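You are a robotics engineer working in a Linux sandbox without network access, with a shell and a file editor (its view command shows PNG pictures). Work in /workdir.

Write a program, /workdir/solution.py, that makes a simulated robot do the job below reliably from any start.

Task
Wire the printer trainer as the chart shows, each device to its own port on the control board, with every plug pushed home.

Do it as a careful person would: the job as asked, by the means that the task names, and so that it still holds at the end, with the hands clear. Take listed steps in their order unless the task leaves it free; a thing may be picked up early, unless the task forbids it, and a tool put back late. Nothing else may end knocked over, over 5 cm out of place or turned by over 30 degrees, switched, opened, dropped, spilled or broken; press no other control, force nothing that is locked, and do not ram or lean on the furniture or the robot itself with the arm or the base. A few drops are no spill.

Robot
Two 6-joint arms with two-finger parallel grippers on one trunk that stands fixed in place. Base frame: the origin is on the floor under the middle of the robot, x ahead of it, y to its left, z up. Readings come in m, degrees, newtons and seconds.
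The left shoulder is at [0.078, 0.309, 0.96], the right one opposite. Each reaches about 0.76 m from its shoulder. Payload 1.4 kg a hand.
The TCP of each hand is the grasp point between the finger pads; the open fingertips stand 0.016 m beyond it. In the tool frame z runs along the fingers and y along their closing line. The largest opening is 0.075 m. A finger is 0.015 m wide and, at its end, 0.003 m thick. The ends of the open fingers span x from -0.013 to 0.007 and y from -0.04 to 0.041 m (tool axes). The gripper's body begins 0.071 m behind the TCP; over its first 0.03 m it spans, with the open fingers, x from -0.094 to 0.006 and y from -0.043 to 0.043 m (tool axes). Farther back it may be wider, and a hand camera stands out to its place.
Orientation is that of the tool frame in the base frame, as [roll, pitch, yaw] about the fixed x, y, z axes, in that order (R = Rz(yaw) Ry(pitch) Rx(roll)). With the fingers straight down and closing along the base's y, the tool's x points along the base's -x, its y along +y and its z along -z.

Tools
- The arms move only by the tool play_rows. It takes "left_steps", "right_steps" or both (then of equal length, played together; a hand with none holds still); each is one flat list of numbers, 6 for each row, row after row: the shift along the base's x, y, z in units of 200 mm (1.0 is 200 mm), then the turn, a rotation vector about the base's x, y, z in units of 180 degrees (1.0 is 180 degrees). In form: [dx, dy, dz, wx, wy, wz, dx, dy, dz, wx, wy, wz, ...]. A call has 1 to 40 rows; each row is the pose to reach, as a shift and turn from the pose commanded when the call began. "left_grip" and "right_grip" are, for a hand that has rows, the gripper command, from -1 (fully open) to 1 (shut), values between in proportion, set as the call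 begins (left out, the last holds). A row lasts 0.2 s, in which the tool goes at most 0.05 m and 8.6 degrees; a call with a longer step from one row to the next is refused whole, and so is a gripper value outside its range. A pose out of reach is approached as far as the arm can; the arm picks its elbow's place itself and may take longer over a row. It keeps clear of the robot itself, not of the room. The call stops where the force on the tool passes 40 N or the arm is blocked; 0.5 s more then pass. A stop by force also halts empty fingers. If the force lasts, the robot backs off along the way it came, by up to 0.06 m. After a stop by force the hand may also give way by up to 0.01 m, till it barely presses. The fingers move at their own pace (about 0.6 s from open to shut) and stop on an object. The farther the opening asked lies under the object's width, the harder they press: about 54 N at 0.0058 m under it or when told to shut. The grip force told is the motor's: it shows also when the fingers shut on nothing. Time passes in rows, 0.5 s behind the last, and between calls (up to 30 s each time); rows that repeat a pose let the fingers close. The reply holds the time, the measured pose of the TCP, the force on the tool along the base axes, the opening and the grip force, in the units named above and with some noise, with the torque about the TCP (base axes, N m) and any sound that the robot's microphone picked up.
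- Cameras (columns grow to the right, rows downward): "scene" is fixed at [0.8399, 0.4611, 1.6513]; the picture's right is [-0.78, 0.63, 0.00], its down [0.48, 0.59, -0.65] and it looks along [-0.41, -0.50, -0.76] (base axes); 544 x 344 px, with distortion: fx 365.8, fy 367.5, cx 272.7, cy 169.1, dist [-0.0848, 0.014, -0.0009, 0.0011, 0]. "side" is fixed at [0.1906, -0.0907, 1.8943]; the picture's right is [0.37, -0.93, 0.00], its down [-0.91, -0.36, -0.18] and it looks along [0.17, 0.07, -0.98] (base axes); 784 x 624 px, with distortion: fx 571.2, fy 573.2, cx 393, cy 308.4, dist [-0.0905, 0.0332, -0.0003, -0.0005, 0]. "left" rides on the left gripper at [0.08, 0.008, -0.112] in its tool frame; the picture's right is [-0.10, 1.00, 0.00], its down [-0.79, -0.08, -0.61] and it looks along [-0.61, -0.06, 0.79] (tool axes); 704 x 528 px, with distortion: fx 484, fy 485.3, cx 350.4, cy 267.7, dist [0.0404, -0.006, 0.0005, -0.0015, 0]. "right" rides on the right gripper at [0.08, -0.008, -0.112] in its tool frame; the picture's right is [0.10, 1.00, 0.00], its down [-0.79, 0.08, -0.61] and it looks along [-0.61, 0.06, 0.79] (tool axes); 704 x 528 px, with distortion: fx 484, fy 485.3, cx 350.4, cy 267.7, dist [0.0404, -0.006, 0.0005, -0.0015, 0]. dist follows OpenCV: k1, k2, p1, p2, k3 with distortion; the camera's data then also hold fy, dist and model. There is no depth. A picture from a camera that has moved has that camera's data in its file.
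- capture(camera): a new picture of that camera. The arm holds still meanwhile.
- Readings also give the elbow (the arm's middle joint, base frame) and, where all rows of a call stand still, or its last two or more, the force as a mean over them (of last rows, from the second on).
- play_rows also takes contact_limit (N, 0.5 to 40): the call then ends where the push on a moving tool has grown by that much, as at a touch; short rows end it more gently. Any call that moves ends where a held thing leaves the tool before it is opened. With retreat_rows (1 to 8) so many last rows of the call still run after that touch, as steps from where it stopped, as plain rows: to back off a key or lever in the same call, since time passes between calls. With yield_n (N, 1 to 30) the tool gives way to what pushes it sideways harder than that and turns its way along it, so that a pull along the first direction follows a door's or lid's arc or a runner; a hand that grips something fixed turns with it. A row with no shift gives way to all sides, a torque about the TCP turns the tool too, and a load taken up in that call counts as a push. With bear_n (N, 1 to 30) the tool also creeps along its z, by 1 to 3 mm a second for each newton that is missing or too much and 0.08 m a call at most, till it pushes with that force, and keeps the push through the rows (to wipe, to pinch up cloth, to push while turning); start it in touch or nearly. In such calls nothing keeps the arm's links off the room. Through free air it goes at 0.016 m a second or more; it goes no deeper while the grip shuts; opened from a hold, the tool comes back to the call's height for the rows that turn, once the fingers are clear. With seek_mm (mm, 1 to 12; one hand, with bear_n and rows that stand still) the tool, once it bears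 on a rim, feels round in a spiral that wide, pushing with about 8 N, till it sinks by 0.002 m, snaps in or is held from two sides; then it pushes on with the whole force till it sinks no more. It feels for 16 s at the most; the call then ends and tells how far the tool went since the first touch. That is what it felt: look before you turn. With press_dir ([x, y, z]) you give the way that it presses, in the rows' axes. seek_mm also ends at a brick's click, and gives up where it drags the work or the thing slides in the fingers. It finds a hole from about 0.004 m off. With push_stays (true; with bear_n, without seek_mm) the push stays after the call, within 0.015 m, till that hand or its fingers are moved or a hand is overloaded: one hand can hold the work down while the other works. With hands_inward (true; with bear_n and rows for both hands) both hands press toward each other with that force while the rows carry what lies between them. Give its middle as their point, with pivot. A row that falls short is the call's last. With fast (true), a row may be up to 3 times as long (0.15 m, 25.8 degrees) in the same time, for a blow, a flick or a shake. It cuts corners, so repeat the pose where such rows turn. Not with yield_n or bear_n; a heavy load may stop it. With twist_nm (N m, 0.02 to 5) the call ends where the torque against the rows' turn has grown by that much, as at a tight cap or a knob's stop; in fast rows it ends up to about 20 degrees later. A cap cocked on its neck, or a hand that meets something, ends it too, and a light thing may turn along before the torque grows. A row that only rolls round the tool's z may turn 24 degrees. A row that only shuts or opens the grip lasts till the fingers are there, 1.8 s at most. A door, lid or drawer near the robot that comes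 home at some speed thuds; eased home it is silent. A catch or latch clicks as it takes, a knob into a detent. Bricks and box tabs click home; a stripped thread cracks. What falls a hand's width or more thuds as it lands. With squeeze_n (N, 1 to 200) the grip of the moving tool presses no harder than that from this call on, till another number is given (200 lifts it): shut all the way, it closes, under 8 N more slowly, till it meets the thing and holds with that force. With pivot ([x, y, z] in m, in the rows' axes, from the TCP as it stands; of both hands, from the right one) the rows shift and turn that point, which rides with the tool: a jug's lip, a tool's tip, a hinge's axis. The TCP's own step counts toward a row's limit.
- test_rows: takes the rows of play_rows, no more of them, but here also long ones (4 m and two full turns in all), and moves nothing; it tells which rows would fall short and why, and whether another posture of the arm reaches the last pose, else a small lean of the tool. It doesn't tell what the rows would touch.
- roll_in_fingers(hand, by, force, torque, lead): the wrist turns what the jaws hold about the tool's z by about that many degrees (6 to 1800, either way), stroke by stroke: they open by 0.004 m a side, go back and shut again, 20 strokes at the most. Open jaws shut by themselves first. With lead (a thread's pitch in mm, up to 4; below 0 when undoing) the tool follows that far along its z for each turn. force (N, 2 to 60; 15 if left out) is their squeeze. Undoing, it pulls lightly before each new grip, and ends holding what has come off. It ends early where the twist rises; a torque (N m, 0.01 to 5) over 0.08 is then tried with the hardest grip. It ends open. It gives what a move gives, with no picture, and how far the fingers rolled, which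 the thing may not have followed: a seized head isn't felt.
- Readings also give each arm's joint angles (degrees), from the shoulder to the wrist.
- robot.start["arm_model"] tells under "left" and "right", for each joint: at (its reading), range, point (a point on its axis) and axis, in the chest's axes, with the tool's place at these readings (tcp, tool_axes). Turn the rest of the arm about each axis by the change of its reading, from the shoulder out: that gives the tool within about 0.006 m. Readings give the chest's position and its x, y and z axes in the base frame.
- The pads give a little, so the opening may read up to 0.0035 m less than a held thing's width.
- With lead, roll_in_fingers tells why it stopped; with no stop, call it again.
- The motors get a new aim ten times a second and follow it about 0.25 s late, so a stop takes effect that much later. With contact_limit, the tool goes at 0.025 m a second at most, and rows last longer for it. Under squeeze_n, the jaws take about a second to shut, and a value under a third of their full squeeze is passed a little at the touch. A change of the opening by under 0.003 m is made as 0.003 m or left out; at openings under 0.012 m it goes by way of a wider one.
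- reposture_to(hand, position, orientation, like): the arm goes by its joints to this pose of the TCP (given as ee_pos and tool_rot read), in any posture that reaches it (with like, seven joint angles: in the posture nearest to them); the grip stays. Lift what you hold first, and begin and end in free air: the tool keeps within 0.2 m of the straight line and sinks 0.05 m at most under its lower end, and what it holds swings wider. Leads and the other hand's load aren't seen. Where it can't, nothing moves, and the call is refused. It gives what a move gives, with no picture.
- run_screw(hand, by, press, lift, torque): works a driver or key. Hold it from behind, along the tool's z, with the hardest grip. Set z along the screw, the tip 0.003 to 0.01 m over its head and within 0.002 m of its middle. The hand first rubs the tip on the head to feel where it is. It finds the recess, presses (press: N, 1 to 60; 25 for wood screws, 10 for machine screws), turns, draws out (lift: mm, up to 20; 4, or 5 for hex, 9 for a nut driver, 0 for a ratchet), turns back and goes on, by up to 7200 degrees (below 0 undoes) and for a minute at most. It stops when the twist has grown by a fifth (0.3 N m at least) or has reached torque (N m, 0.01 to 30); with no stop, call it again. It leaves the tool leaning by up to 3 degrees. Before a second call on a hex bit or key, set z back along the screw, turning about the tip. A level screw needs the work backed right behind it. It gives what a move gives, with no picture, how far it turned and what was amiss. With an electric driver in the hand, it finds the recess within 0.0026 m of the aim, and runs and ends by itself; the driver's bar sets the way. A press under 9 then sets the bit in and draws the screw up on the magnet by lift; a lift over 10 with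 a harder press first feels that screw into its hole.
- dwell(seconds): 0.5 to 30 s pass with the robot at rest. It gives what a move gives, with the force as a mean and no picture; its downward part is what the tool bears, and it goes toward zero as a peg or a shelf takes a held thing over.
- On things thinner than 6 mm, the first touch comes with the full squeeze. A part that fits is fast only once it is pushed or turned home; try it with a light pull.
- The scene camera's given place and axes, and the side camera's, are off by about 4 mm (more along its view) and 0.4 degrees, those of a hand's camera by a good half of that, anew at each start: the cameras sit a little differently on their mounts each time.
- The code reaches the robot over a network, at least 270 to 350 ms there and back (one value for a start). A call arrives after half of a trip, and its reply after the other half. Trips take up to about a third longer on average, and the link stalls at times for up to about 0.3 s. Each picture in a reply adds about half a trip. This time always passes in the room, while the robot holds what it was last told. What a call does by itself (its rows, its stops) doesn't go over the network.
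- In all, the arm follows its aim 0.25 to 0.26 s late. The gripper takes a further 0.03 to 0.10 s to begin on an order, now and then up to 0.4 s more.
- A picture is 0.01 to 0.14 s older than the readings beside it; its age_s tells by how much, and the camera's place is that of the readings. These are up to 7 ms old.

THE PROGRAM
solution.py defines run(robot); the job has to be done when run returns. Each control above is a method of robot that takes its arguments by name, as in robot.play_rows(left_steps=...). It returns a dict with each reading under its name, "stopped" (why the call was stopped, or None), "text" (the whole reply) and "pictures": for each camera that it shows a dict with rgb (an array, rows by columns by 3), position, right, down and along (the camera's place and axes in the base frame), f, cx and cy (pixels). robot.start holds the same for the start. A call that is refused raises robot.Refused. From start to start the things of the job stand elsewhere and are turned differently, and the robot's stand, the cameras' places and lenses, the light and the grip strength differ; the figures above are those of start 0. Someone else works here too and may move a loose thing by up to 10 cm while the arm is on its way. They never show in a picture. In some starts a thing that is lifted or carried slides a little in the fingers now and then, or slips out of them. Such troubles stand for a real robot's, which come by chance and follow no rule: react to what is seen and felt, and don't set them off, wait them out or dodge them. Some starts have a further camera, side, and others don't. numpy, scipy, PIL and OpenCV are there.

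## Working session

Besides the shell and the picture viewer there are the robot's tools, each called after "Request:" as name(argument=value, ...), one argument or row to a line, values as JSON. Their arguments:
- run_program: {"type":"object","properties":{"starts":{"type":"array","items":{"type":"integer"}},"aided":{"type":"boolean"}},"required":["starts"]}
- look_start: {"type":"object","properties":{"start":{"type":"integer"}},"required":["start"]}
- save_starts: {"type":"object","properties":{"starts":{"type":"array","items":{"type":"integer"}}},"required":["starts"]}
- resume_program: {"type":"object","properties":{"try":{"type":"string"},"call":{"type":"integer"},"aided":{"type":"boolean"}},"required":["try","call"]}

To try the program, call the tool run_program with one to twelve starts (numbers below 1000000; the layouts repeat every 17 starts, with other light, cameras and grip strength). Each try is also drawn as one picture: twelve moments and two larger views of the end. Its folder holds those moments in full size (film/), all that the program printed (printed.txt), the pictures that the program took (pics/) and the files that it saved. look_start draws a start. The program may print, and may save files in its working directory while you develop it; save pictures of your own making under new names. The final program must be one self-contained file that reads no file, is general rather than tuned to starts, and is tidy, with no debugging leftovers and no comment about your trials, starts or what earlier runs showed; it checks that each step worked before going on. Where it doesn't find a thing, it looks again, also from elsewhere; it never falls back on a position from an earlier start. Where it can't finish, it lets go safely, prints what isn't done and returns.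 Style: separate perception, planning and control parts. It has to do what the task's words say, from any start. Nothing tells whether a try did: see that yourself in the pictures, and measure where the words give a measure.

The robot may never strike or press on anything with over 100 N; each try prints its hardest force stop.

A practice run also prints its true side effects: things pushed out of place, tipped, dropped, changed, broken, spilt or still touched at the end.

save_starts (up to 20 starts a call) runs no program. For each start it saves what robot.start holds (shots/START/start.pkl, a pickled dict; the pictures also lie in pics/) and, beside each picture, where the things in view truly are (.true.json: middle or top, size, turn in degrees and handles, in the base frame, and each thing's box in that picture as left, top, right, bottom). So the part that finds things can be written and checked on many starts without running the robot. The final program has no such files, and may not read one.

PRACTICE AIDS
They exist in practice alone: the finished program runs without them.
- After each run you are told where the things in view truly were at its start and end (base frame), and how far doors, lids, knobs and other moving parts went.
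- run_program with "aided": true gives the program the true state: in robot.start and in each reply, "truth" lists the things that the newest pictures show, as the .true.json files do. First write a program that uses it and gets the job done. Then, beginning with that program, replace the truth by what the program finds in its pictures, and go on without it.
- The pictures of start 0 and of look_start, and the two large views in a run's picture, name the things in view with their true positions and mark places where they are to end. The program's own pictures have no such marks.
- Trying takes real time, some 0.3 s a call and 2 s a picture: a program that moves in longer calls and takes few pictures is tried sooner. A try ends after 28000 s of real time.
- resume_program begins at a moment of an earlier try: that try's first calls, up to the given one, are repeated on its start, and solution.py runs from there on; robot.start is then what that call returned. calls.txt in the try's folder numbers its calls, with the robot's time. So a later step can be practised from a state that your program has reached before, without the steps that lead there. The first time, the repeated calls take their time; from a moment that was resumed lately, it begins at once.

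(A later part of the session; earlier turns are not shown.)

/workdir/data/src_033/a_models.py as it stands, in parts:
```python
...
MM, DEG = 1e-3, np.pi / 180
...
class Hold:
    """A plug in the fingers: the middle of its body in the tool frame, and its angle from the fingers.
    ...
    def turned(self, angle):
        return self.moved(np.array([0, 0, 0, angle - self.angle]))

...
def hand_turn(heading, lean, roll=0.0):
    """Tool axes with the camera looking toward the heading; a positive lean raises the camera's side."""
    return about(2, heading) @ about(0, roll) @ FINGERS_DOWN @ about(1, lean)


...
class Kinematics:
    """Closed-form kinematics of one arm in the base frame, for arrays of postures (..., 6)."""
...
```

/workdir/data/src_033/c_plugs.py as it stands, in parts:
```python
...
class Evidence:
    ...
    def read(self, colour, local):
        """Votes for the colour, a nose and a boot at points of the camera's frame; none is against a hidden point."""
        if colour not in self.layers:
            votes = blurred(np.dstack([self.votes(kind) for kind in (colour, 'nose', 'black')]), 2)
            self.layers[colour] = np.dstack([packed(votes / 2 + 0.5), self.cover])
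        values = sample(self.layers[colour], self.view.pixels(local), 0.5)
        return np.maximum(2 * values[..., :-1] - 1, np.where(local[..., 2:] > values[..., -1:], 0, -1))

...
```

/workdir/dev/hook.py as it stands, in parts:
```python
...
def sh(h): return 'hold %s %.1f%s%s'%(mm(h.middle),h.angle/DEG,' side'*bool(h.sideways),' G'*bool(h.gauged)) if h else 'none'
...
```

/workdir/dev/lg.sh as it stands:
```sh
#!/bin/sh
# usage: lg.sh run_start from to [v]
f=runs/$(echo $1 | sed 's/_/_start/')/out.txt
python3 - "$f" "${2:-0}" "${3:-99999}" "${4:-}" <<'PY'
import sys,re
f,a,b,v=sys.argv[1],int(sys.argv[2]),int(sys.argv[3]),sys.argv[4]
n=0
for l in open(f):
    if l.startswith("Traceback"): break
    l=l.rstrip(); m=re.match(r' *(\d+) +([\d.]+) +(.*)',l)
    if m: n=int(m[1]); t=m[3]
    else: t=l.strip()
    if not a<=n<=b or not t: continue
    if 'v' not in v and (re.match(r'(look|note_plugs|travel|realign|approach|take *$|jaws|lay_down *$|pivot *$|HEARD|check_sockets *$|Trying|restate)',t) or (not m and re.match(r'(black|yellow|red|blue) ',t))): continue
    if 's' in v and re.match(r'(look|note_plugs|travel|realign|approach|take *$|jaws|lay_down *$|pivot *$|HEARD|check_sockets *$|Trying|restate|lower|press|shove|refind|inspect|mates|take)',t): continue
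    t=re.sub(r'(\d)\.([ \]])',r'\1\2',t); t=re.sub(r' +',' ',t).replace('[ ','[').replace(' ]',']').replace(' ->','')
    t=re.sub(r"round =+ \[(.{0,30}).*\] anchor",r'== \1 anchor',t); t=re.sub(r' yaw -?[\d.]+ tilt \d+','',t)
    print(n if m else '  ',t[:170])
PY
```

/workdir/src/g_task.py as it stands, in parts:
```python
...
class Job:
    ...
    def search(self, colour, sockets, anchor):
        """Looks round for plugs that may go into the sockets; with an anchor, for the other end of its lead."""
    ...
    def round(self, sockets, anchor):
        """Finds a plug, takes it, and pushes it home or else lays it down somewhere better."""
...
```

```bash
cd /workdir; cat > dev/why.py <<'EOF'
import glob,re,sys
pat=sys.argv[2]
for f in sorted(glob.glob('runs/%s_start*/out.txt'%sys.argv[1])):
    L=open(f).read().split('\n'); hold=grasp=rnd=''; hist=[]
    for l in L:
        if '========' in l: rnd=re.sub(r"[\[\]']|port ",'',l.split('========')[1]); hist=[]
        if 'choose_grasp ->' in l: grasp=re.sub(r'\s+',' ',l.split('->')[1].replace('.]',']').replace('. ',' '))
        m=re.search(r'(inspect|gauge) -> hold \[(.*?)\] (\S+)( side)?',l)
        if m and m[1]=='inspect':
            v=[float(x) for x in m[2].split()]; hist.append('%.0f%s(%.0f,%.0f)'%(float(m[3]),'s'*bool(m[4]),v[0],v[2]))
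        if re.search(r'\d+ +pivot $',l): hist.append('P')
        if 'enter ->' in l: hist.append('e')
        if '!!' in l and re.search(pat,l): print(f[14:-8],l.split()[0],rnd,'|',grasp.split('open')[0],'|',' '.join(hist))
EOF
python3 dev/why.py 033 cannot | cut -c1-200
```

```text
17 566  STOP anchor None |  left [-27 244 6] cost 9.6 [76 15 0] hold [ 1.5 0 13.5] 74.9  | 74(1,13) P
17 664  END STOP anchor STOP |  left [-49 212 11] cost 11.6 [-108 -5 15] hold [ 2.7 -0 14.9] 74.3  | 76(2,14) P
17 1079  X MOTOR anchor X |  right [-103 210 13] cost 6.1 [-22 -5 0] hold [ 2.7 -0 16.2] 70.3 side  | 86s(5,13) P
17 1305  X MOTOR anchor X |  right [-119 239 14] cost 6.2 [-57 15 15] hold [ 0.7 0 12.6] 37.3 side  | 38s(1,13) P 39s(1,12) 29s(-1,14) 28s(1,11) 28s(1,11) e 35s(-3,6) 68s(5,4) P 36s(-3,6) 29s(-6,4) 30
18 268  X MOTOR anchor X |  left [-69 186 26] cost 4.3 [-122 15 0] hold [ 0.4 0 12.8] 32.4  | 55(5,10) P 55(4,10) 54(1,8) P 54(1,8) 52(-2,7) P 52(-2,7) 84(-1,5) P 88(-1,4) 49(-9,4) P
18 310  X MOTOR anchor X |  left [-100 182 26] cost 8.1 [-87 -5 0] hold [ 2 0 11] 63.8 side  | 68s(-2,7) P 67s(-2,7) 48s(-6,7) P
18 499  Y MOTOR anchor Y |  left [-62 213 11] cost 11.9 [-72 -15 -15] hold [ 3.6 0 12.9] 92.6  | 76(2,17) P
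18 599  Y MOTOR anchor Y |  right [ 36 -92 34] cost 8.6 [ 29 -15 -30] hold [2.5 0 8.8] 92.4 side  | 93s(1,8) P
18 626  Y MOTOR anchor Y |  right [ -11 -145 23] cost 6.8 [73 5 0] hold [ 2.5 -0 8.7] 93.7 side  | 95s(2,8) P
18 656  Y MOTOR anchor Y |  right [ -51 -162 24] cost 8.0 [59 5 0] hold [ 1.9 -0 16.1] 79.4 side  | 83s(3,16) P
18 1169  Z MOTOR anchor Z |  right [ -16 -210 17] cost 11.0 [90 -5 0] hold [ 2.7 0 11.6] 96.9  | 99(3,11) P
18 1497  X MOTOR anchor X |  left [-130 -64 25] cost 8.7 [-113 25 30] hold [ 1 -0 12.6] 84.2  | 75(-3,12) P 78(-0,14) 72(-5,12) P 79(-17,3) 100(-19,6) P
19 221  Y, Z, E anchor None |  right [-28 292 7] cost 5.2 [78 -5 0] hold [ 2.6 0 10.5] 94.7  | 95(2,10) P 94(2,10) 113(1,6) P
19 536  EXTRUDER anchor E |  right [ -73 -245 10] cost 8.7 [ 68 -15 0] hold [ 3.7 -0 14.1] 84.6 side  | 85s(4,14) P 89s(5,14) 93s(17,20) P 102s(24,20) 117s(28,12) P
19 787  EXTRUDER anchor E |  right [-10 -84 22] cost 7.5 [-9 -5 0] hold [ 2.8 0 12.2] 96.1 side  | 108s(7,12) P
21 343  HEATER anchor HEAT |  right [ -7 -48 20] cost 3.2 [-110 5 0] hold [ 2.4 0 10.2] 76.7 side  | 76(-8,3) P
21 1245  EXTRUDER anchor E |  right [ 15 -133 42] cost 7.9 [ 79 -35 -30] hold [ 2.5 -0 8.8] 91.9 side  | 96s(0,6) P 96s(0,6) 43s(-8,10) P
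22 935  E, Z, Y, X anchor None |  left [-77 233 7] cost 4.5 [92 25 0] hold [ 0.6 0 14 ] 64.4  | 62(-1,14) P 62(-1,14) 9(-10,16) 9(-11,17) P
22 982  E, Z, Y, X anchor None |  left [-88 182 18] cost 3.8 [39 15 0] hold [ 1.4 0 13.7] 76.5  | 77(2,14) P 77(2,14) 9(-10,20) 8(-8,17) P
22 1028  E, Z, Y, X anchor None |  left [-115 307 7] cost 5.1 [98 25 0] hold [ 0.6 0 14.1] 65.4  | 66(0,14) P 67(0,14) 17(-7,18) 14(-7,18) P
23 56  HEAT anchor None |  left [140 221 5] cost 11.0 [83 5 0] hold [ 2.1 0 13.3] 84.1  | 85(1,12) P
23 223  HEATER anchor HEAT |  left [ -1 108 20] cost 8.0 [-139 15 0] hold [ 1.8 0 11.9] 65.0  | 65(1,12) P 69(2,11) 39(-1,16) 38(-0,14) 33(-1,15) 35(-0,14) P
23 337  FAN anchor None |  right [ 96 -298 6] cost 4.7 [-71 15 0] hold [ 1.4 -0 13.8] 73.0  | 76(1,13) P 98(4,10) 3(-17,15) 4(-18,15) P
24 590  STOP anchor None |  left [ -5 286 6] cost 9.6 [106 25 0] hold [ 0.3 0 14.8] 65.8  | 67(0,14) P 65(0,15) 33(-5,18) 42(-5,18) 33(-5,19) 31(-4,17) P
24 1053  X MOTOR anchor X |  left [-19 161 25] cost 8.0 [-80 -25 -15] hold [ 3 0 11] 79.8  | 82(2,10) P
24 1274  Y MOTOR anchor Y |  left [-18 204 17] cost 10.1 [-75 -5 0] hold [ 2.3 0 12.7] 65.8  | 76(4,11) P
24 1438  EXTRUDER anchor E |  right [ -52 -213 13] cost 10.8 [71 -5 15] hold [ 2.9 -0 15 ] 82.8 side  | 83s(6,17) P
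24 1474  EXTRUDER anchor E |  right [-111 -179 24] cost 8.5 [66 5 15] hold [ 2.1 -0 12.4] 73.5 side  | 87s(3,11) P
25 57  HEAT anchor None |  right [175 210 6] cost 13.4 [ 60 -35 0] hold [ 4.6 0 10.6] 122.5  | 124(6,11) P
28 721  END STOP anchor STOP |  left [ -2 213 11] cost 11.6 [-110 -5 15] hold [ 2.7 -0 14.7] 74.5  | 76(1,13) P
28 1460  Y anchor None |  left [-126 292 7] cost 5.2 [69 15 0] hold [ 1.7 0 12.7] 74.8  | 75(2,13) P 76(2,12) 13(-8,18) 12(-7,16) P
30 685  E, Z, Y, X anchor None |  right [-66 283 7] cost 4.4 [70 -5 0] hold [ 2.6 0 10.5] 91.2  | 94(3,10) P 96(3,10) 113(3,6) P
30 860  E, Z, Y anchor None |  right [-142 278 7] cost 5.3 [112 -5 0] hold [ 2.7 0 10.6] 92.5  | 90(5,13) P 93(6,12) 109(7,8) P
33 115  X MOTOR anchor X |  left [-154 244 7] cost 9.1 [-31 15 0] hold [ 1.7 0 12.4] 68.6  | 72(1,11) P
33 182  X MOTOR anchor X |  right [-174 138 8] cost 7.8 [20 -5 0] hold [2.5 0 9.4] 84.3  | 84(3,10) P 87(4,10) 50(-1,16) P 49(-1,16) 22(-6,18) 22(-8,20) P
```

```bash
cd /workdir; cat > dev/piv.py <<'EOF'
import glob,re,sys
for f in sorted(glob.glob('runs/%s_start*/out.txt'%sys.argv[1])):
    L=open(f).read().split('\n'); out=[]; arm=''; a0=None; goal=None; wall=''
    for l in L:
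        m=re.search(r'look -> (\w)',l)
        if m: arm=m[1].upper()
        m=re.search(r'feel -> (\S+) wall \[(.*?)\] (\S+)',l)
        if m: z=float(m[2].split()[2]); wall='p' if z<10 else 'b' if z<20 else 'm'; n=0; start=a0
        if 'shove ->' in l and wall: n+=1
        m=re.search(r'swivel -> goal (\S+) hold \[.*?\] (\S+)',l)
        if m: goal=(float(m[1]),float(m[2]),n)
        m=re.search(r'inspect -> hold \[(.*?)\] (\S+)( side)?',l)
        if m:
            a0=float(m[2])
            if goal: out.append('%s%s%s %.0f/%.0f:%+.0f,%+.0f/%d'%(arm,wall,'s'*bool(m[3]),start,goal[0],goal[1]-goal[0],a0-goal[0],goal[2])); goal=None; wall=''
    print('#',f[14:-8],' | '.join(out))
EOF
python3 dev/piv.py 033
```

```text
# 17 Rp 79/21:-6,-6/5 | Rp 70/21:-12,+17/3 | Rp 39/21:+3,+2/2 | Rp 76/21:-17,+19/3 | Rp 41/21:+6,+4/1 | Rps 50/21:-24,+14/3 | Rp 87/21:+5,+8/5 | Rb 74/21:+2,-4/4 | Rp 58/21:+6,-1/3 | Rp 86/21:-12,-22/6 | Rp 88/21:+3,+69/2 | Rb 91/21:+7,-8/5 | Rp 75/21:-25,+19/5 | Rp 49/21:-24,+19/4 | Rp 40/21:-25,+13/2 | Rp 35/21:-24,+13/1 | Rb 34/21:+6,+10/2 | Rps 39/21:-24,+8/2 | Rbs 36/21:+6,+8/4 | Rp 61/21:-14,+34/2 | Rp 54/21:+4,+10/5 | Rp 77/21:+3,-5/4
# 18 Lp 76/21:-7,-9/5 | Lp 55/28:+3,+26/2 | Lp 54/28:+6,+24/3 | Lp 52/28:+9,+56/1 | Lp 88/28:-18,+21/2 | Lps 67/37:-1,+11/5 | Lp 79/28:-23,+11/4 | Lp 44/28:-16,+19/2 | Lp 48/28:+9,+9/3 | Lp 77/21:-2,+33/5 | Lp 55/21:+3,-16/2 | Rb 74/21:-4,+10/5 | Rbs 88/21:+4,+54/6 | Rbs 59/21:-4,+49/2 | Rbs 77/21:-18,+26/6 | Rbs 48/21:+6,+13/5 | Rbs 34/21:+6,+15/1 | Rbs 36/21:+0,+15/1 | Rbs 66/21:+4,+7/4 | Rp 76/21:+6,+2/5 | Rb 61/37:+2,-2/1 | Rp 76/28:+2,-4/6 | Lp 76/21:-3,+30/5 | Lp 52/21:+8,+22/2 | Lp 43/21:+8,+15/4 | Lp 39/21:+3,+2/5 | Lp 69/21:-16,+16/4 | Lp 78/28:+2,+44/2 | Lp 79/28:+49,+72/10
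# 19 Rp 78/21:-3,-8/5 | Rp 52/21:+4,-2/2 | Rp 94/21:-15,+92/3 | Rp 77/21:-19,+16/4 | Rp 45/21:+8,+4/2 | Rm 91/21:+2,-12/6 | Rp 78/21:-4,-8/5 | Rms 89/21:+6,+72/7
# 21 Rp 87/21:-0,-8/4 | Rps 91/21:-25,+33/5 | Rps 56/21:+3,+8/5 | Rm 75/21:+3,+2/5 | Rp 22/21:-0,+1/1 | Rp 78/21:-2,-7/4 | Rms 68/21:+2,-5/5 | Rp 84/21:-2,-10/4 | Rms 69/21:+5,-3/4 | Rp 74/21:-7,-6/4 | Rps 73/21:+1,+28/4 | Rms 74/21:-1,+3/5 | Rp 87/21:-5,-6/5 | Rp 51/21:+1,-1/3 | Rm 20/21:-5,-2/1 | Rp 78/21:+5,+1/4 | Rms 96/21:-25,+22/8
# 22 Rb 87/21:-3,+19/3 | Rp 48/21:+9,+0/2 | Rps 80/21:-8,+41/5 | Rps 62/21:+3,+8/6 | Rp 77/21:-7,+54/2 | Rp 76/21:+6,+0/4 | Rp 79/21:+4,+0/6 | Rp 78/21:+8,+7/6 | Rb 91/21:-11,+27/5 | Rp 50/21:+2,-3/4 | Lp 62/21:-7,-12/4 | Lp 77/21:-5,-12/5 | Lp 67/21:+4,-4/4 | Lp 76/21:+2,-6/4 | Lp 77/21:+4,+0/5 | Rbs 39/21:+8,+18/1 | Rbs 69/21:-9,+37/2
# 23 Rp 79/21:-25,+30/3 | Rp 67/21:-2,-9/3 | Lb 69/37:+5,+2/3 | Rp 85/21:+9,+3/5 | Rp 98/21:-25,-18/8 | Rp 81/21:+0,-8/5 | Rp 87/21:+5,+4/6 | Lm 76/28:+8,+1/3 | Rp 85/21:-24,+12/7 | Lp 64/21:+6,-1/3 | Lp 69/21:+2,-2/6 | Lp 77/21:-4,-5/5 | Lm 111/21:+4,-15/6 | Lms 74/21:+6,+64/2 | Lms 88/21:-7,+56/5 | Lms 45/21:+7,+4/2 | Lps 65/21:-1,-3/6 | Lm 86/21:+3,+1/6 | Rp 54/21:-10,+55/1 | Rp 76/21:+8,+6/5
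# 24 Rp 82/21:+4,+6/8 | Rp 75/21:+4,-8/4 | Rp 75/21:-24,+4/6 | Rps 75/28:-13,+48/2 | Rps 74/28:+4,+8/6 | Lp 65/37:-1,-4/3 | Rp 79/21:-25,+14/7 | Rp 39/15:-1,+25/1 | Rp 39/15:-3,+27/1 | Rb 74/21:+1,-13/6 | Rp 73/21:+6,+8/9 | Rp 31/21:+6,+6/6 | Lp 74/21:-4,-7/5 | Rb 77/28:-5,+2/4 | Lp 78/21:+6,+2/5 | Rb 75/21:-9,+14/4 | Rp 85/21:+0,-6/6
# 25 Rp 77/21:-0,-12/3 | Rp 78/21:+5,+5/5 | Rp 96/21:-13,+71/3 | Rp 94/21:+8,+13/6 | Rp 76/21:+8,+4/4 | Rms 78/21:+5,+2/6 | Rp 93/21:-19,+41/5 | Rp 62/21:+5,-0/3 | Rm 70/21:+6,+85/2 | Rp 109/21:+4,-19/4 | Rp 65/21:-8,+35/2 | Rp 74/21:+5,+10/5 | Rms 86/21:-10,-11/6 | Rm 103/21:+1,+4/7 | Rp 85/21:+3,+2/5 | Rm 78/21:-10,+23/4 | Rm 44/21:+5,+4/2 | Rms 79/21:+1,+1/6
# 27 Rp 78/21:-5,-9/5 | Rp 94/21:-0,+32/3 | Rp 74/21:+5,+55/7 | Rp 87/21:+6,+2/6 | Rp 87/21:+8,-1/5 | Rp 71/21:-24,+27/5 | Rp 48/21:-24,+16/4 | Rp 36/21:-24,+15/2 | Rp 40/21:+7,+7/4 | Rp 29/21:-25,+8/1 | Rp 94/21:+5,-5/6 | Rp 76/21:+7,+4/4
# 28 Rb 85/21:+4,-10/4 | Rp 87/21:+9,+5/6 | Rp 82/21:+7,-6/3 | Rps 68/21:+8,+23/2 | Rp 44/21:+6,+54/2 | Rp 77/21:+5,+3/5 | Rb 79/21:+4,-7/3 | Rm 52/21:+7,+5/2 | Rp 96/21:-12,-13/6 | Rps 74/21:+5,+4/5 | Rp 64/21:-3,-2/4 | Rms 80/21:+6,+2/4 | Rp 77/21:-0,-9/4 | Rm 88/21:+8,-12/5 | Lp 76/21:-2,-8/5 | Lp 73/21:-7,+60/2 | Lb 81/21:-8,-6/6
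# 30 Rp 93/21:+3,-15/4 | Rps 88/21:-6,-15/7 | Rp 95/21:-1,-6/8 | Rps 73/21:+9,+15/7 | Rps 34/21:+1,+17/1 | Rps 37/21:+6,+6/3 | Rp 94/21:-18,+46/6 | Rp 72/21:+5,+18/5 | Rp 38/21:-0,-4/3 | Rm 74/21:-3,-5/7 | Rp 96/21:-0,+92/3 | Rp 81/21:+2,-3/5 | Rp 63/21:-0,-3/3 | Rp 93/21:+1,+88/3 | Rp 80/21:-2,+58/2 | Rm 80/21:+4,+1/6 | Rp 53/21:+2,+6/5 | Rp 73/21:-8,+53/2 | Rp 74/21:-4,+73/2 | Rm 93/21:+4,+11/7 | Rp 31/21:+8,+7/4
# 33 Lp 76/21:-6,-12/6 | Rb 87/28:-25,+22/4 | Rb 49/28:-2,-6/2 | Rbs 42/21:-8,+5/6 | Rbs 27/15:-0,+2/5 | Lp 76/21:+5,-3/6 | Rb 61/21:+8,+11/4 | Rb 39/21:-9,+17/1 | Rb 36/21:-24,+15/1 | Rb 38/21:-9,+17/1 | Rb 37/21:-7,+17/1 | Rb 93/21:+6,-10/6 | Rp 76/21:-19,+6/5 | Rb 76/21:+2,-8/6 | Rp 76/21:-12,+33/3 | Rp 79/21:-4,-6/6 | Lps 73/28:+0,-0/8 | Rp 85/21:-5,-11/7 | Rp 80/21:-12,+59/3 | Rp 80/21:+2,+5/9 | Rp 70/21:-6,-20/5
```

```bash
cd /workdir; cat > dev/piv2.py <<'EOF'
exec(open('/workdir/dev/load.py').read())
import re
num=lambda s:np.array([float(x) for x in s.split()])
rows=[]
for f in sorted(glob.glob('runs/%s_start*/out.txt'%sys.argv[1])):
    L=open(f).read().split('\n'); last=None; goal=None; wall=''
    for l in L:
        m=re.search(r'look -> (\w)\w+ \[(.*?)\] \[(.*?)\]',l)
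        if m: arm=m[1].upper(); R=hand_turn(*num(m[3])*DEG)
        m=re.search(r'feel -> (\S+) wall \[(.*?)\] (\S+)',l)
        if m: z=float(m[2].split()[2]); wall='p' if z<10 else 'b' if z<20 else 'm'; sh=[]; start=last; felt=m[1]
        m=re.search(r'shove -> (\S+) off \[(.*?)\] \[(.*?)\]',l)
        if m and wall: sh.append('%.1f/%+.0f'%(float(m[1]),num(m[2])[2]))
        m=re.search(r'swivel -> goal (\S+) hold \[.*?\] (\S+)',l)
        if m: goal=(float(m[1]),float(m[2]))
        m=re.search(r'inspect -> hold \[(.*?)\] (\S+)( side)?( G)?',l)
        if m:
            e=re.search(r'err \[(.*?)\]',l)
            last=(num(m[1]),float(m[2]),bool(m[3]),bool(m[4]),None if not e else num(m[1])-R.T@num(e[1]),None if not e else num(e[1]))
            if goal:
                if start[4] is not None and last[4] is not None and wall=='p' and not last[2]:
                    pred=Hold('black',start[0]*MM,start[1]*DEG).turned(last[1]*DEG).middle/MM
                    rows.append((last[1]-goal[0]>12,'%s %s %s %.0f%s>%.0f kin %.0f felt %s errz0 %+.1f slid %s | %s'%(f[14:-8],l.split()[0],arm,start[1],'G'*start[3],last[1],goal[1],felt,start[5][2],(last[4]-pred)[[0,2]].round(),' '.join(sh))))
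                goal=None; wall=''
for k in (True,False):
    print('--'); [print(r[1]) for r in rows if r[0]==k][:0] if k else [print(r[1]) for r in rows[::2] if r[0]==k]
EOF
python3 dev/piv2.py 033
```

```text
--
17 1021 R 88>90 kin 24 felt 1.9 errz0 -0.5 slid [ 2. -1.] | 2.2/+3 1.6/-4
17 1137 R 75G>40 kin -4 felt -0.1 errz0 +0.2 slid [ 1. -2.] | 2.2/+2 2.5/-1 2.5/-2 2.9/-2 3.1/-2
17 1152 R 49>40 kin -3 felt -3.1 errz0 -0.8 slid [-3. -0.] | 2.2/+3 2.9/+2 3.3/-5 3.4/-1
17 1164 R 40>34 kin -4 felt -3.0 errz0 +0.3 slid [-1.  1.] | 2.2/-1 2.6/+5
17 1182 R 35G>34 kin -3 felt -2.6 errz0 +2.0 slid [1. 1.] | 2.2/+6
17 1346 R 61G>55 kin 7 felt -0.7 errz0 +1.2 slid [-0.  1.] | 2.2/-1 2.4/+2
18 231 L 55>54 kin 31 felt -5.6 errz0 +8.8 slid [-9.  9.] | 2.2/-1 2.7/-0
18 244 L 54>52 kin 34 felt -7.5 errz0 +9.6 slid [-8.  8.] | 2.2/+2 2.3/-0 3.2/+1
18 256 L 52>84 kin 37 felt -3.6 errz0 +9.0 slid [-5. 10.] | 2.2/+0
18 268 L 88>49 kin 10 felt 3.1 errz0 +3.2 slid [-12.   0.] | 2.2/+2 1.0/-3
18 368 L 44>47 kin 12 felt 1.1 errz0 -2.2 slid [ 2. -3.] | 2.2/-1 2.8/+2
18 438 L 77G>54 kin 19 felt -0.7 errz0 +1.0 slid [-6.  2.] | 2.2/-4 2.9/-4 3.4/-3 3.5/-5 3.5/-2
18 1211 L 76G>51 kin 18 felt -0.4 errz0 +0.6 slid [-7.  6.] | 2.2/-6 2.7/-6 2.9/-6 3.3/-7 2.7/-8
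18 1223 L 52>43 kin 29 felt -0.2 errz0 +7.1 slid [-4.  3.] | 2.2/+0 1.7/-5
18 1237 L 43>36 kin 29 felt -1.5 errz0 +3.8 slid [-2.  3.] | 2.2/-3 2.6/-1 3.0/-1 3.7/-3
18 1349 L 69G>37 kin 5 felt 1.2 errz0 -1.2 slid [ 3. -4.] | 2.2/-2 2.7/-2 2.7/-0 2.6/+3
18 1477 L 78>72 kin 30 felt -1.0 errz0 -1.7 slid [-5.  1.] | 2.2/-1 1.8/-1
18 1497 L 79>100 kin 77 felt 4.7 errz0 -8.2 slid [-7. -9.] | 2.2/+8 2.0/+6 2.1/+4 3.5/+6 3.6/+4 5.0/+6 5.5/+6 5.5/+6 5.5/+7 5.5/+5
19 221 R 94G>113 kin 6 felt 7.8 errz0 +1.2 slid [-1. -0.] | 2.2/+1 1.6/-1 1.0/-6
19 263 R 77>37 kin 2 felt 1.5 errz0 -0.0 slid [ 2. -3.] | 2.2/+1 2.4/-3 2.6/-1 2.5/+1
23 1308 R 54>76 kin 11 felt 6.4 errz0 +0.9 slid [2. 3.] | 2.2/-0
24 640 R 79G>35 kin -4 felt 2.6 errz0 -1.5 slid [ 4. -2.] | 2.2/+2 2.9/+1 3.3/-1 3.6/+1 3.6/-6 4.1/-8 4.2/+4
24 686 R 39>40 kin 14 felt 1.7 errz0 -8.0 slid [ 5. -8.] | 2.2/-4
24 705 R 39>42 kin 12 felt 3.3 errz0 -8.5 slid [ 3. -8.] | 2.2/-1
25 565 R 93G>62 kin 2 felt 2.8 errz0 +0.3 slid [-0.  1.] | 2.2/-2 2.6/-2 2.7/-3 2.3/+1 2.5/+1
25 799 R 65G>56 kin 13 felt 2.4 errz0 +3.0 slid [ 9. -4.] | 2.2/-0 1.7/+0
27 129 R 94>53 kin 20 felt -4.6 errz0 +7.3 slid [ 1. -4.] | 2.2/+3 2.1/+6 1.5/-6
27 210 R 74>76 kin 26 felt 0.5 errz0 +11.9 slid [-5.  5.] | 2.2/+7 2.9/+7 3.4/+6 3.7/+2 4.0/+2 4.2/+1 4.4/+2
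27 401 R 71>48 kin -3 felt 1.4 errz0 -0.5 slid [ 1. -2.] | 2.2/-2 2.9/-3 3.3/-6 3.3/-0 3.2/-3
27 415 R 48>37 kin -4 felt 0.6 errz0 -0.9 slid [-0. -1.] | 2.2/-4 2.8/-4 3.3/-5 3.6/-0
27 434 R 36G>36 kin -3 felt -0.3 errz0 +1.3 slid [-0.  1.] | 2.2/-2 2.9/+1
28 1499 L 73G>81 kin 14 felt 3.8 errz0 -4.7 slid [ 2. -7.] | 2.2/+3 1.0/-9
30 499 R 94G>67 kin 4 felt -0.8 errz0 +0.6 slid [  6. -11.] | 2.2/+6 2.7/+7 3.2/+6 3.5/+3 3.2/-2 3.0/-2 0.0/+5
30 514 R 72G>39 kin 26 felt -0.6 errz0 +0.1 slid [ 0. -3.] | 2.2/+0 2.9/+0 3.3/+0 3.5/-0 3.2/+2
30 685 R 96G>113 kin 21 felt -1.2 errz0 +0.4 slid [-0.  2.] | 2.2/+5 2.2/-1 1.1/-2
30 860 R 93>109 kin 22 felt 4.1 errz0 -1.4 slid [ 2. -1.] | 2.2/+2 2.2/-3 1.2/-2
30 898 R 80G>80 kin 19 felt 1.1 errz0 -1.2 slid [ 3. -2.] | 2.2/-0 1.2/-1
30 1031 R 73G>74 kin 13 felt 1.2 errz0 -0.4 slid [ 2. -2.] | 2.2/+2 1.7/-1
30 1043 R 74>94 kin 17 felt 0.4 errz0 -1.6 slid [-0. -2.] | 2.2/+2 1.7/-2
33 964 R 76G>54 kin 9 felt -0.5 errz0 +0.6 slid [ 4. -4.] | 2.2/+2 2.7/+3 1.5/+0
33 1247 R 80>80 kin 10 felt 1.6 errz0 -1.2 slid [ 2. -2.] | 2.2/-1 2.9/+2 1.5/+1
--
17 610 R 87G>29 kin 26 felt 1.8 errz0 -0.2 slid [ 2. -2.] | 2.2/+1 2.7/-0 3.0/-0 2.9/-1 2.5/+1
17 976 R 86>-0 kin 8 felt 3.7 errz0 -1.5 slid [ 9. -1.] | 2.2/+1 2.4/-2 2.3/+2 2.4/+2 2.4/+2 2.5/+3
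17 1419 R 77G>16 kin 24 felt -0.9 errz0 -0.4 slid [ 5. -3.] | 2.2/-5 2.3/-4 2.2/+0 2.0/+0
18 356 L 79G>39 kin 5 felt 2.7 errz0 -0.2 slid [ 2. -4.] | 2.2/-1 2.7/-2 3.2/-0 2.6/+2
18 381 L 48>37 kin 37 felt 0.1 errz0 -2.0 slid [ 1. -3.] | 2.2/-6 2.8/-5 3.3/-7
18 450 L 55>5 kin 24 felt -3.6 errz0 +4.5 slid [3. 1.] | 2.2/+3 1.6/-3
18 1126 R 76>24 kin 30 felt -0.6 errz0 +0.0 slid [ 2. -0.] | 2.2/-5 2.9/-2 3.2/-3 3.3/-3 3.4/-4 3.5/-5
18 1258 L 39G>22 kin 24 felt -0.3 errz0 +0.8 slid [-0.  1.] | 2.2/-3 2.8/-5 3.5/-6 4.2/-5 4.8/-4
19 69 R 78G>13 kin 18 felt 3.3 errz0 -0.5 slid [2. 0.] | 2.2/+5 2.7/+6 3.0/-0 2.7/+0 2.3/-1
19 282 R 45G>25 kin 29 felt -2.4 errz0 +2.1 slid [-1.  2.] | 2.2/-6 2.5/+1
21 635 R 84G>11 kin 19 felt -0.2 errz0 +0.9 slid [4. 4.] | 2.2/+2 2.7/+2 2.9/+1 2.6/+2
21 988 R 87G>15 kin 16 felt 2.8 errz0 -0.2 slid [ 2. -1.] | 2.2/+4 2.7/+4 3.3/+2 3.2/-2 2.6/-3
21 1172 R 78G>22 kin 26 felt 2.1 errz0 -0.2 slid [ 2. -1.] | 2.2/+0 2.3/+1 1.7/+2 2.1/+2
22 871 R 50>18 kin 23 felt -0.7 errz0 -2.4 slid [ 3. -1.] | 2.2/-3 2.7/-1 3.0/+0 3.4/-2
22 975 L 77G>9 kin 16 felt 1.3 errz0 -0.3 slid [ 4. -2.] | 2.2/-3 2.9/-3 3.0/-1 2.9/-1 3.1/+1
22 1069 L 76G>14 kin 23 felt -3.4 errz0 +2.4 slid [1. 1.] | 2.2/-2 2.6/+1 2.8/-1 3.0/-0
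23 610 R 85>33 kin -3 felt 4.9 errz0 -2.7 slid [ 5. -8.] | 2.2/-4 2.4/-4 2.7/-2 3.1/-4 3.6/-4 4.0/-4 3.9/-1
23 753 L 69G>19 kin 23 felt -0.9 errz0 +0.9 slid [ 1. -1.] | 2.2/-2 2.6/-1 2.9/-2 3.2/-2 3.6/-2 3.5/-2
24 573 L 65G>33 kin 36 felt 0.9 errz0 +0.5 slid [ 2. -0.] | 2.2/-4 2.9/-2 3.2/-0
24 916 R 73>29 kin 27 felt -3.1 errz0 +1.4 slid [-5.  1.] | 2.2/+1 2.9/-0 3.2/-0 3.8/-0 4.2/+1 4.8/-0 5.2/+2 5.5/+3 5.5/+2
24 997 L 74>14 kin 17 felt -0.8 errz0 +1.8 slid [-1.  1.] | 2.2/-5 2.8/-5 3.4/-6 3.8/-5 4.1/-3
24 1383 R 85G>15 kin 21 felt 3.3 errz0 -0.1 slid [ 3. -0.] | 2.2/-1 2.6/-2 3.2/+1 3.2/-1 3.0/+1 2.6/+0
25 578 R 62>21 kin 26 felt -1.0 errz0 +1.1 slid [-0.  0.] | 2.2/-7 2.6/-4 2.6/-3
25 1266 R 85G>22 kin 24 felt 0.7 errz0 +1.4 slid [-1.  0.] | 2.2/+2 2.6/+0 2.8/+0 2.3/+1 2.4/+2
27 266 R 87G>23 kin 27 felt 3.0 errz0 +0.4 slid [3. 1.] | 2.2/-2 2.4/+0 2.7/-2 2.4/-0 2.6/-1 2.7/-2
27 471 R 29G>28 kin -4 felt 1.3 errz0 +1.1 slid [1. 1.] | 2.2/+2
27 594 R 76G>26 kin 28 felt 1.5 errz0 +1.2 slid [-0. -1.] | 2.2/+0 2.7/-0 2.7/+0 2.3/-1
28 1072 R 64>20 kin 18 felt 1.0 errz0 +1.5 slid [-1.  1.] | 2.2/+0 2.3/+1 2.4/-0 2.7/-1
28 1453 L 76G>13 kin 19 felt -0.9 errz0 +0.2 slid [ 2. -2.] | 2.2/-3 2.6/-1 2.4/-6 2.6/-6 2.3/-7
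30 527 R 38>17 kin 21 felt -1.3 errz0 -1.7 slid [ 2. -2.] | 2.2/-4 2.9/-6 3.3/+1
30 725 R 81G>18 kin 23 felt -0.2 errz0 -0.0 slid [ 3. -2.] | 2.2/+1 2.8/+2 2.9/-2 2.9/+1 2.7/+2
30 977 R 53>26 kin 23 felt -5.2 errz0 +3.0 slid [-5.  2.] | 2.2/+0 2.9/+1 3.3/+0 3.4/-2 3.8/-1
33 70 L 76G>9 kin 15 felt -1.2 errz0 +1.3 slid [ 1. -0.] | 2.2/-2 2.8/-3 3.2/-4 3.6/-3 3.9/-2 3.9/-3
33 617 R 76G>27 kin 2 felt -1.5 errz0 +0.5 slid [ 2. -0.] | 2.2/-2 2.8/-3 3.1/-2 2.9/-2 2.6/+4
33 980 R 79>15 kin 17 felt -1.4 errz0 -0.8 slid [ 2. -1.] | 2.2/+0 2.9/+0 3.5/+0 3.3/+1 3.3/-0 2.9/+0
```

```bash
cd /workdir; sh dev/lg.sh 034_19 36 146 s | cut -c1-170 | head -70; ls runs/034_start19/film
```

```text
36 == 'port X', 'port Y', 'port Z',  anchor None
40 choose_grasp right [-27 293 7] cost 4.4 [80 -5 0] hold [2.7 0 10.7] 91.2 open 41
65 feel 3.1 wall [-9 200 6] 90
69 swivel goal 21 hold [-11.9 1.1 18.6] 3.6
76 !! inspect the plug does not sit well in the fingers
78 sink 11 True
84 lay_down black [45 197 48] [-60 -1 -1] q0.00/ [no truth]
84 setback the plug does not sit well in the fingers
84 == 'port X', 'port Y', 'port Z',  anchor None
89 choose_grasp right [-67 219 7] cost 2.7 [60 15 0] hold [1.6 -0 12.9] 69.4 open 33
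110 feel 1.6 wall [-102 200 6] 90
115 swivel goal 21 hold [-4.6 0.4 20.5] 27.7
123 sink 25 True
125 gauge hold [-3.8 0.2 19.6] 17.9 G
127 HANG x -140 H 300 held [-158 102 290] [91 -1 -9] :: [-160 102 289] y-178 t21 | [-91 161 30] y-37 t14
138 enter port X True [0.9 3.5 -2.2] TRUE [0 0 5]
138 ENTER 1 (3, 5) (3, array([3.6, -0.6]), np.float64(-2.3))
141 push_home SNAP TRUE [0 0 -0]
142 insert SEATED port X
145 LAID port X :: [-56 120 44] y180 t1 | [-88 158 22] y92 t90
145 unplug port X
00_0s.png
01_47s.png
02_77s.png
03_146s.png
04_212s.png
05_303s.png
06_357s.png
07_466s.png
08_610s.png
09_749s.png
10_821s.png
11_924s.png
```

View /workdir/runs/034_start19/film.png

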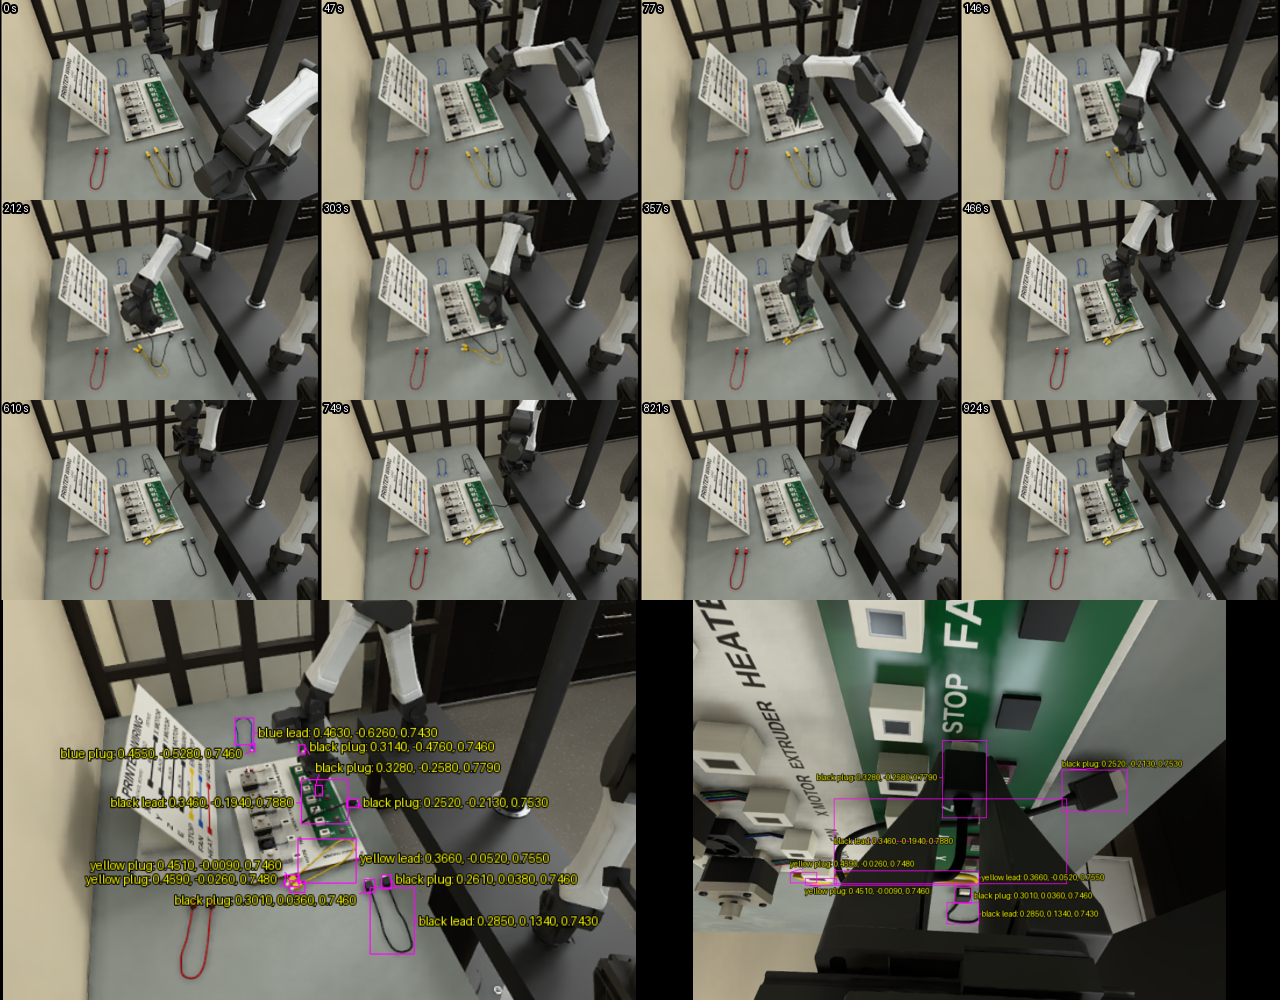

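```bash
cd /workdir; cat dev/t32.py | head -30; cat dev/t36.py; python3 - <<'EOF'
exec(open('/workdir/dev/load.py').read())
s=pickle.load(open('shots/0/start.pkl','rb'))
for h in ('left','right'): print(Kinematics(s,h).limits/DEG)
EOF
grep -n "^def \|^class \|    def " src/c_plugs.py
```

```text
exec(open('/workdir/dev/rl.py').read().split("if __name__")[0])
def rooms(n):
    st=pickle.load(open('/workdir/shots/%d/start.pkl'%n,'rb')); out={}
    for h in ('right','left'):
        k=Kinematics(st,h); q=k.posture(st[h+'_joint angles']); mount=inv(k.forward(q))@View(st['pictures'][h]).pose
        c=Calibration(k,pose([*CENTRES[n],.74]),mount); out[h]=c
    return out
if __name__=='__main__' and sys.argv[0].endswith('t32.py'):
  print(len(WALLS.spot))
  for n in (1,2,10,6):
    for fill in (0,6):
      sc=Scene(); sc.chart=chart_frame(np.array([.19,0,0]))
      for s in sc.sockets[:fill]: s.filled=True
      for h,c in rooms(n).items():
        room=Room(c,sc.relief()); o=[]
        for th,side,y in ((70,0,.2),(95,0,.2),(75,1,.2),(95,1,.2),(75,1,-.2)):
            hold=pinched('black',th*DEG,bool(side)); t=time.time()
            cost,w=plan_pivot(room,hold,21*DEG,np.array([-.05,y,.03]),sc.sockets[1],None,lambda p:0*p[...,0],lambda t:0)
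            o.append('%.1f %s %d/%d'%(cost,(w.spot*1e3).round().astype(int),w.heading/DEG,w.stoop/DEG) if np.isfinite(cost) else '-')
        print(n,fill,h[0],' | '.join(o))
  print(time.time()-t)
exec(open("/workdir/dev/t32.py").read())
for n in map(int,sys.argv[1:]):
    R=rooms(n)
    for k in range(7):
      sc=Scene(); sc.chart=chart_frame(np.array([.19,0,0]))
      for s in sc.sockets[:2*k+1]: s.filled=True
      port,dev=sc.connections[k]; o=[]
      for h,c in R.items():
        room=Room(c,sc.relief())
        for th,side in ((70,0),(90,0),(75,1)):
            hold=pinched(port.colour,th*DEG,bool(side)); start=np.array([-.05,port.mouth[1]+.05,.03])
            c0,s,a=plan_tipping(room,hold,[dev],start)
            cost,w=plan_pivot(room,hold,a,start,dev,port,lambda p:0*p[...,0],lambda t:0)
            o.append('%s%.1f+%.1f %s'%(h[0],c0,cost,(w.spot*1e3).round().astype(int)) if np.isfinite(c0) else '-')
      print(n,port.name[5:],' | '.join(o))
[[-173.  -88.    2.  -88.    2. -118.]
 [ 148.  118.  175.   88.  178.  118.]]
[[-148.  -88.    2.  -88.    2. -118.]
 [ 173.  118.  175.   88.  178.  118.]]
5:def plate_white(view):
17:def colour_maps(view, white):
34:class Evidence:
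37:    def __init__(self, view, white, scene):
53:    def grounds(self, scene):
58:        def on(box, margin=0.0):
70:    def without(self, plugs):
78:    def votes(self, colour):
81:    def clutter(self):
88:    def steps(self, colour):
94:    def read(self, colour, local):
102:    def local(self, points):
105:    def shows(self, points):
109:def climb(score, spread, rounds=10, count=160, start=None):
125:def find_chart(sights):
131:    def score(places, blur):
147:def blocked(points, eyes, box):
156:class Block:
160:    def __init__(self, box, radius, count, hiders):
170:    def turned(self, points, eyes):
175:    def patches(self, eyes):
182:    def outlines(self, eyes):
195:class PlugModel:
201:    def __init__(self, colour):
207:    def areas(self, sight, local, eyes, distance):
222:    def edges(self, sight, local, eyes, masked):
242:    def score(self, frames, sights, around, edges=1.0, masked=True):
259:def resting(frames, model, relief):
267:def refine_plug(colour, frame, sights, relief, spread=(2 * MM, 9 * DEG), rounds=8):
272:    def score(steps):
280:def realign_plug(plug, sight):
282:    def score(steps):
291:def fit_plug(colour, middle, sights, relief):
309:def blob_votes(sight, colour, points):
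321:def showing_best(sights, point):
326:def find_plugs(colour, sights, points, relief, most):
347:def resting_places(relief, low, high, height):
358:class HeldPicture:
363:    def __init__(self, view, white):
377:    def score(self, hold, frames):
389:        def at(image, row, corner, offsets):
394:        def unrest(upper, lower, *where):
415:def fit_hold(hold, sight, floor=None):
424:    def steps(changes):
434:    def score(changes):
451:def seated_quality(socket, sights):
```

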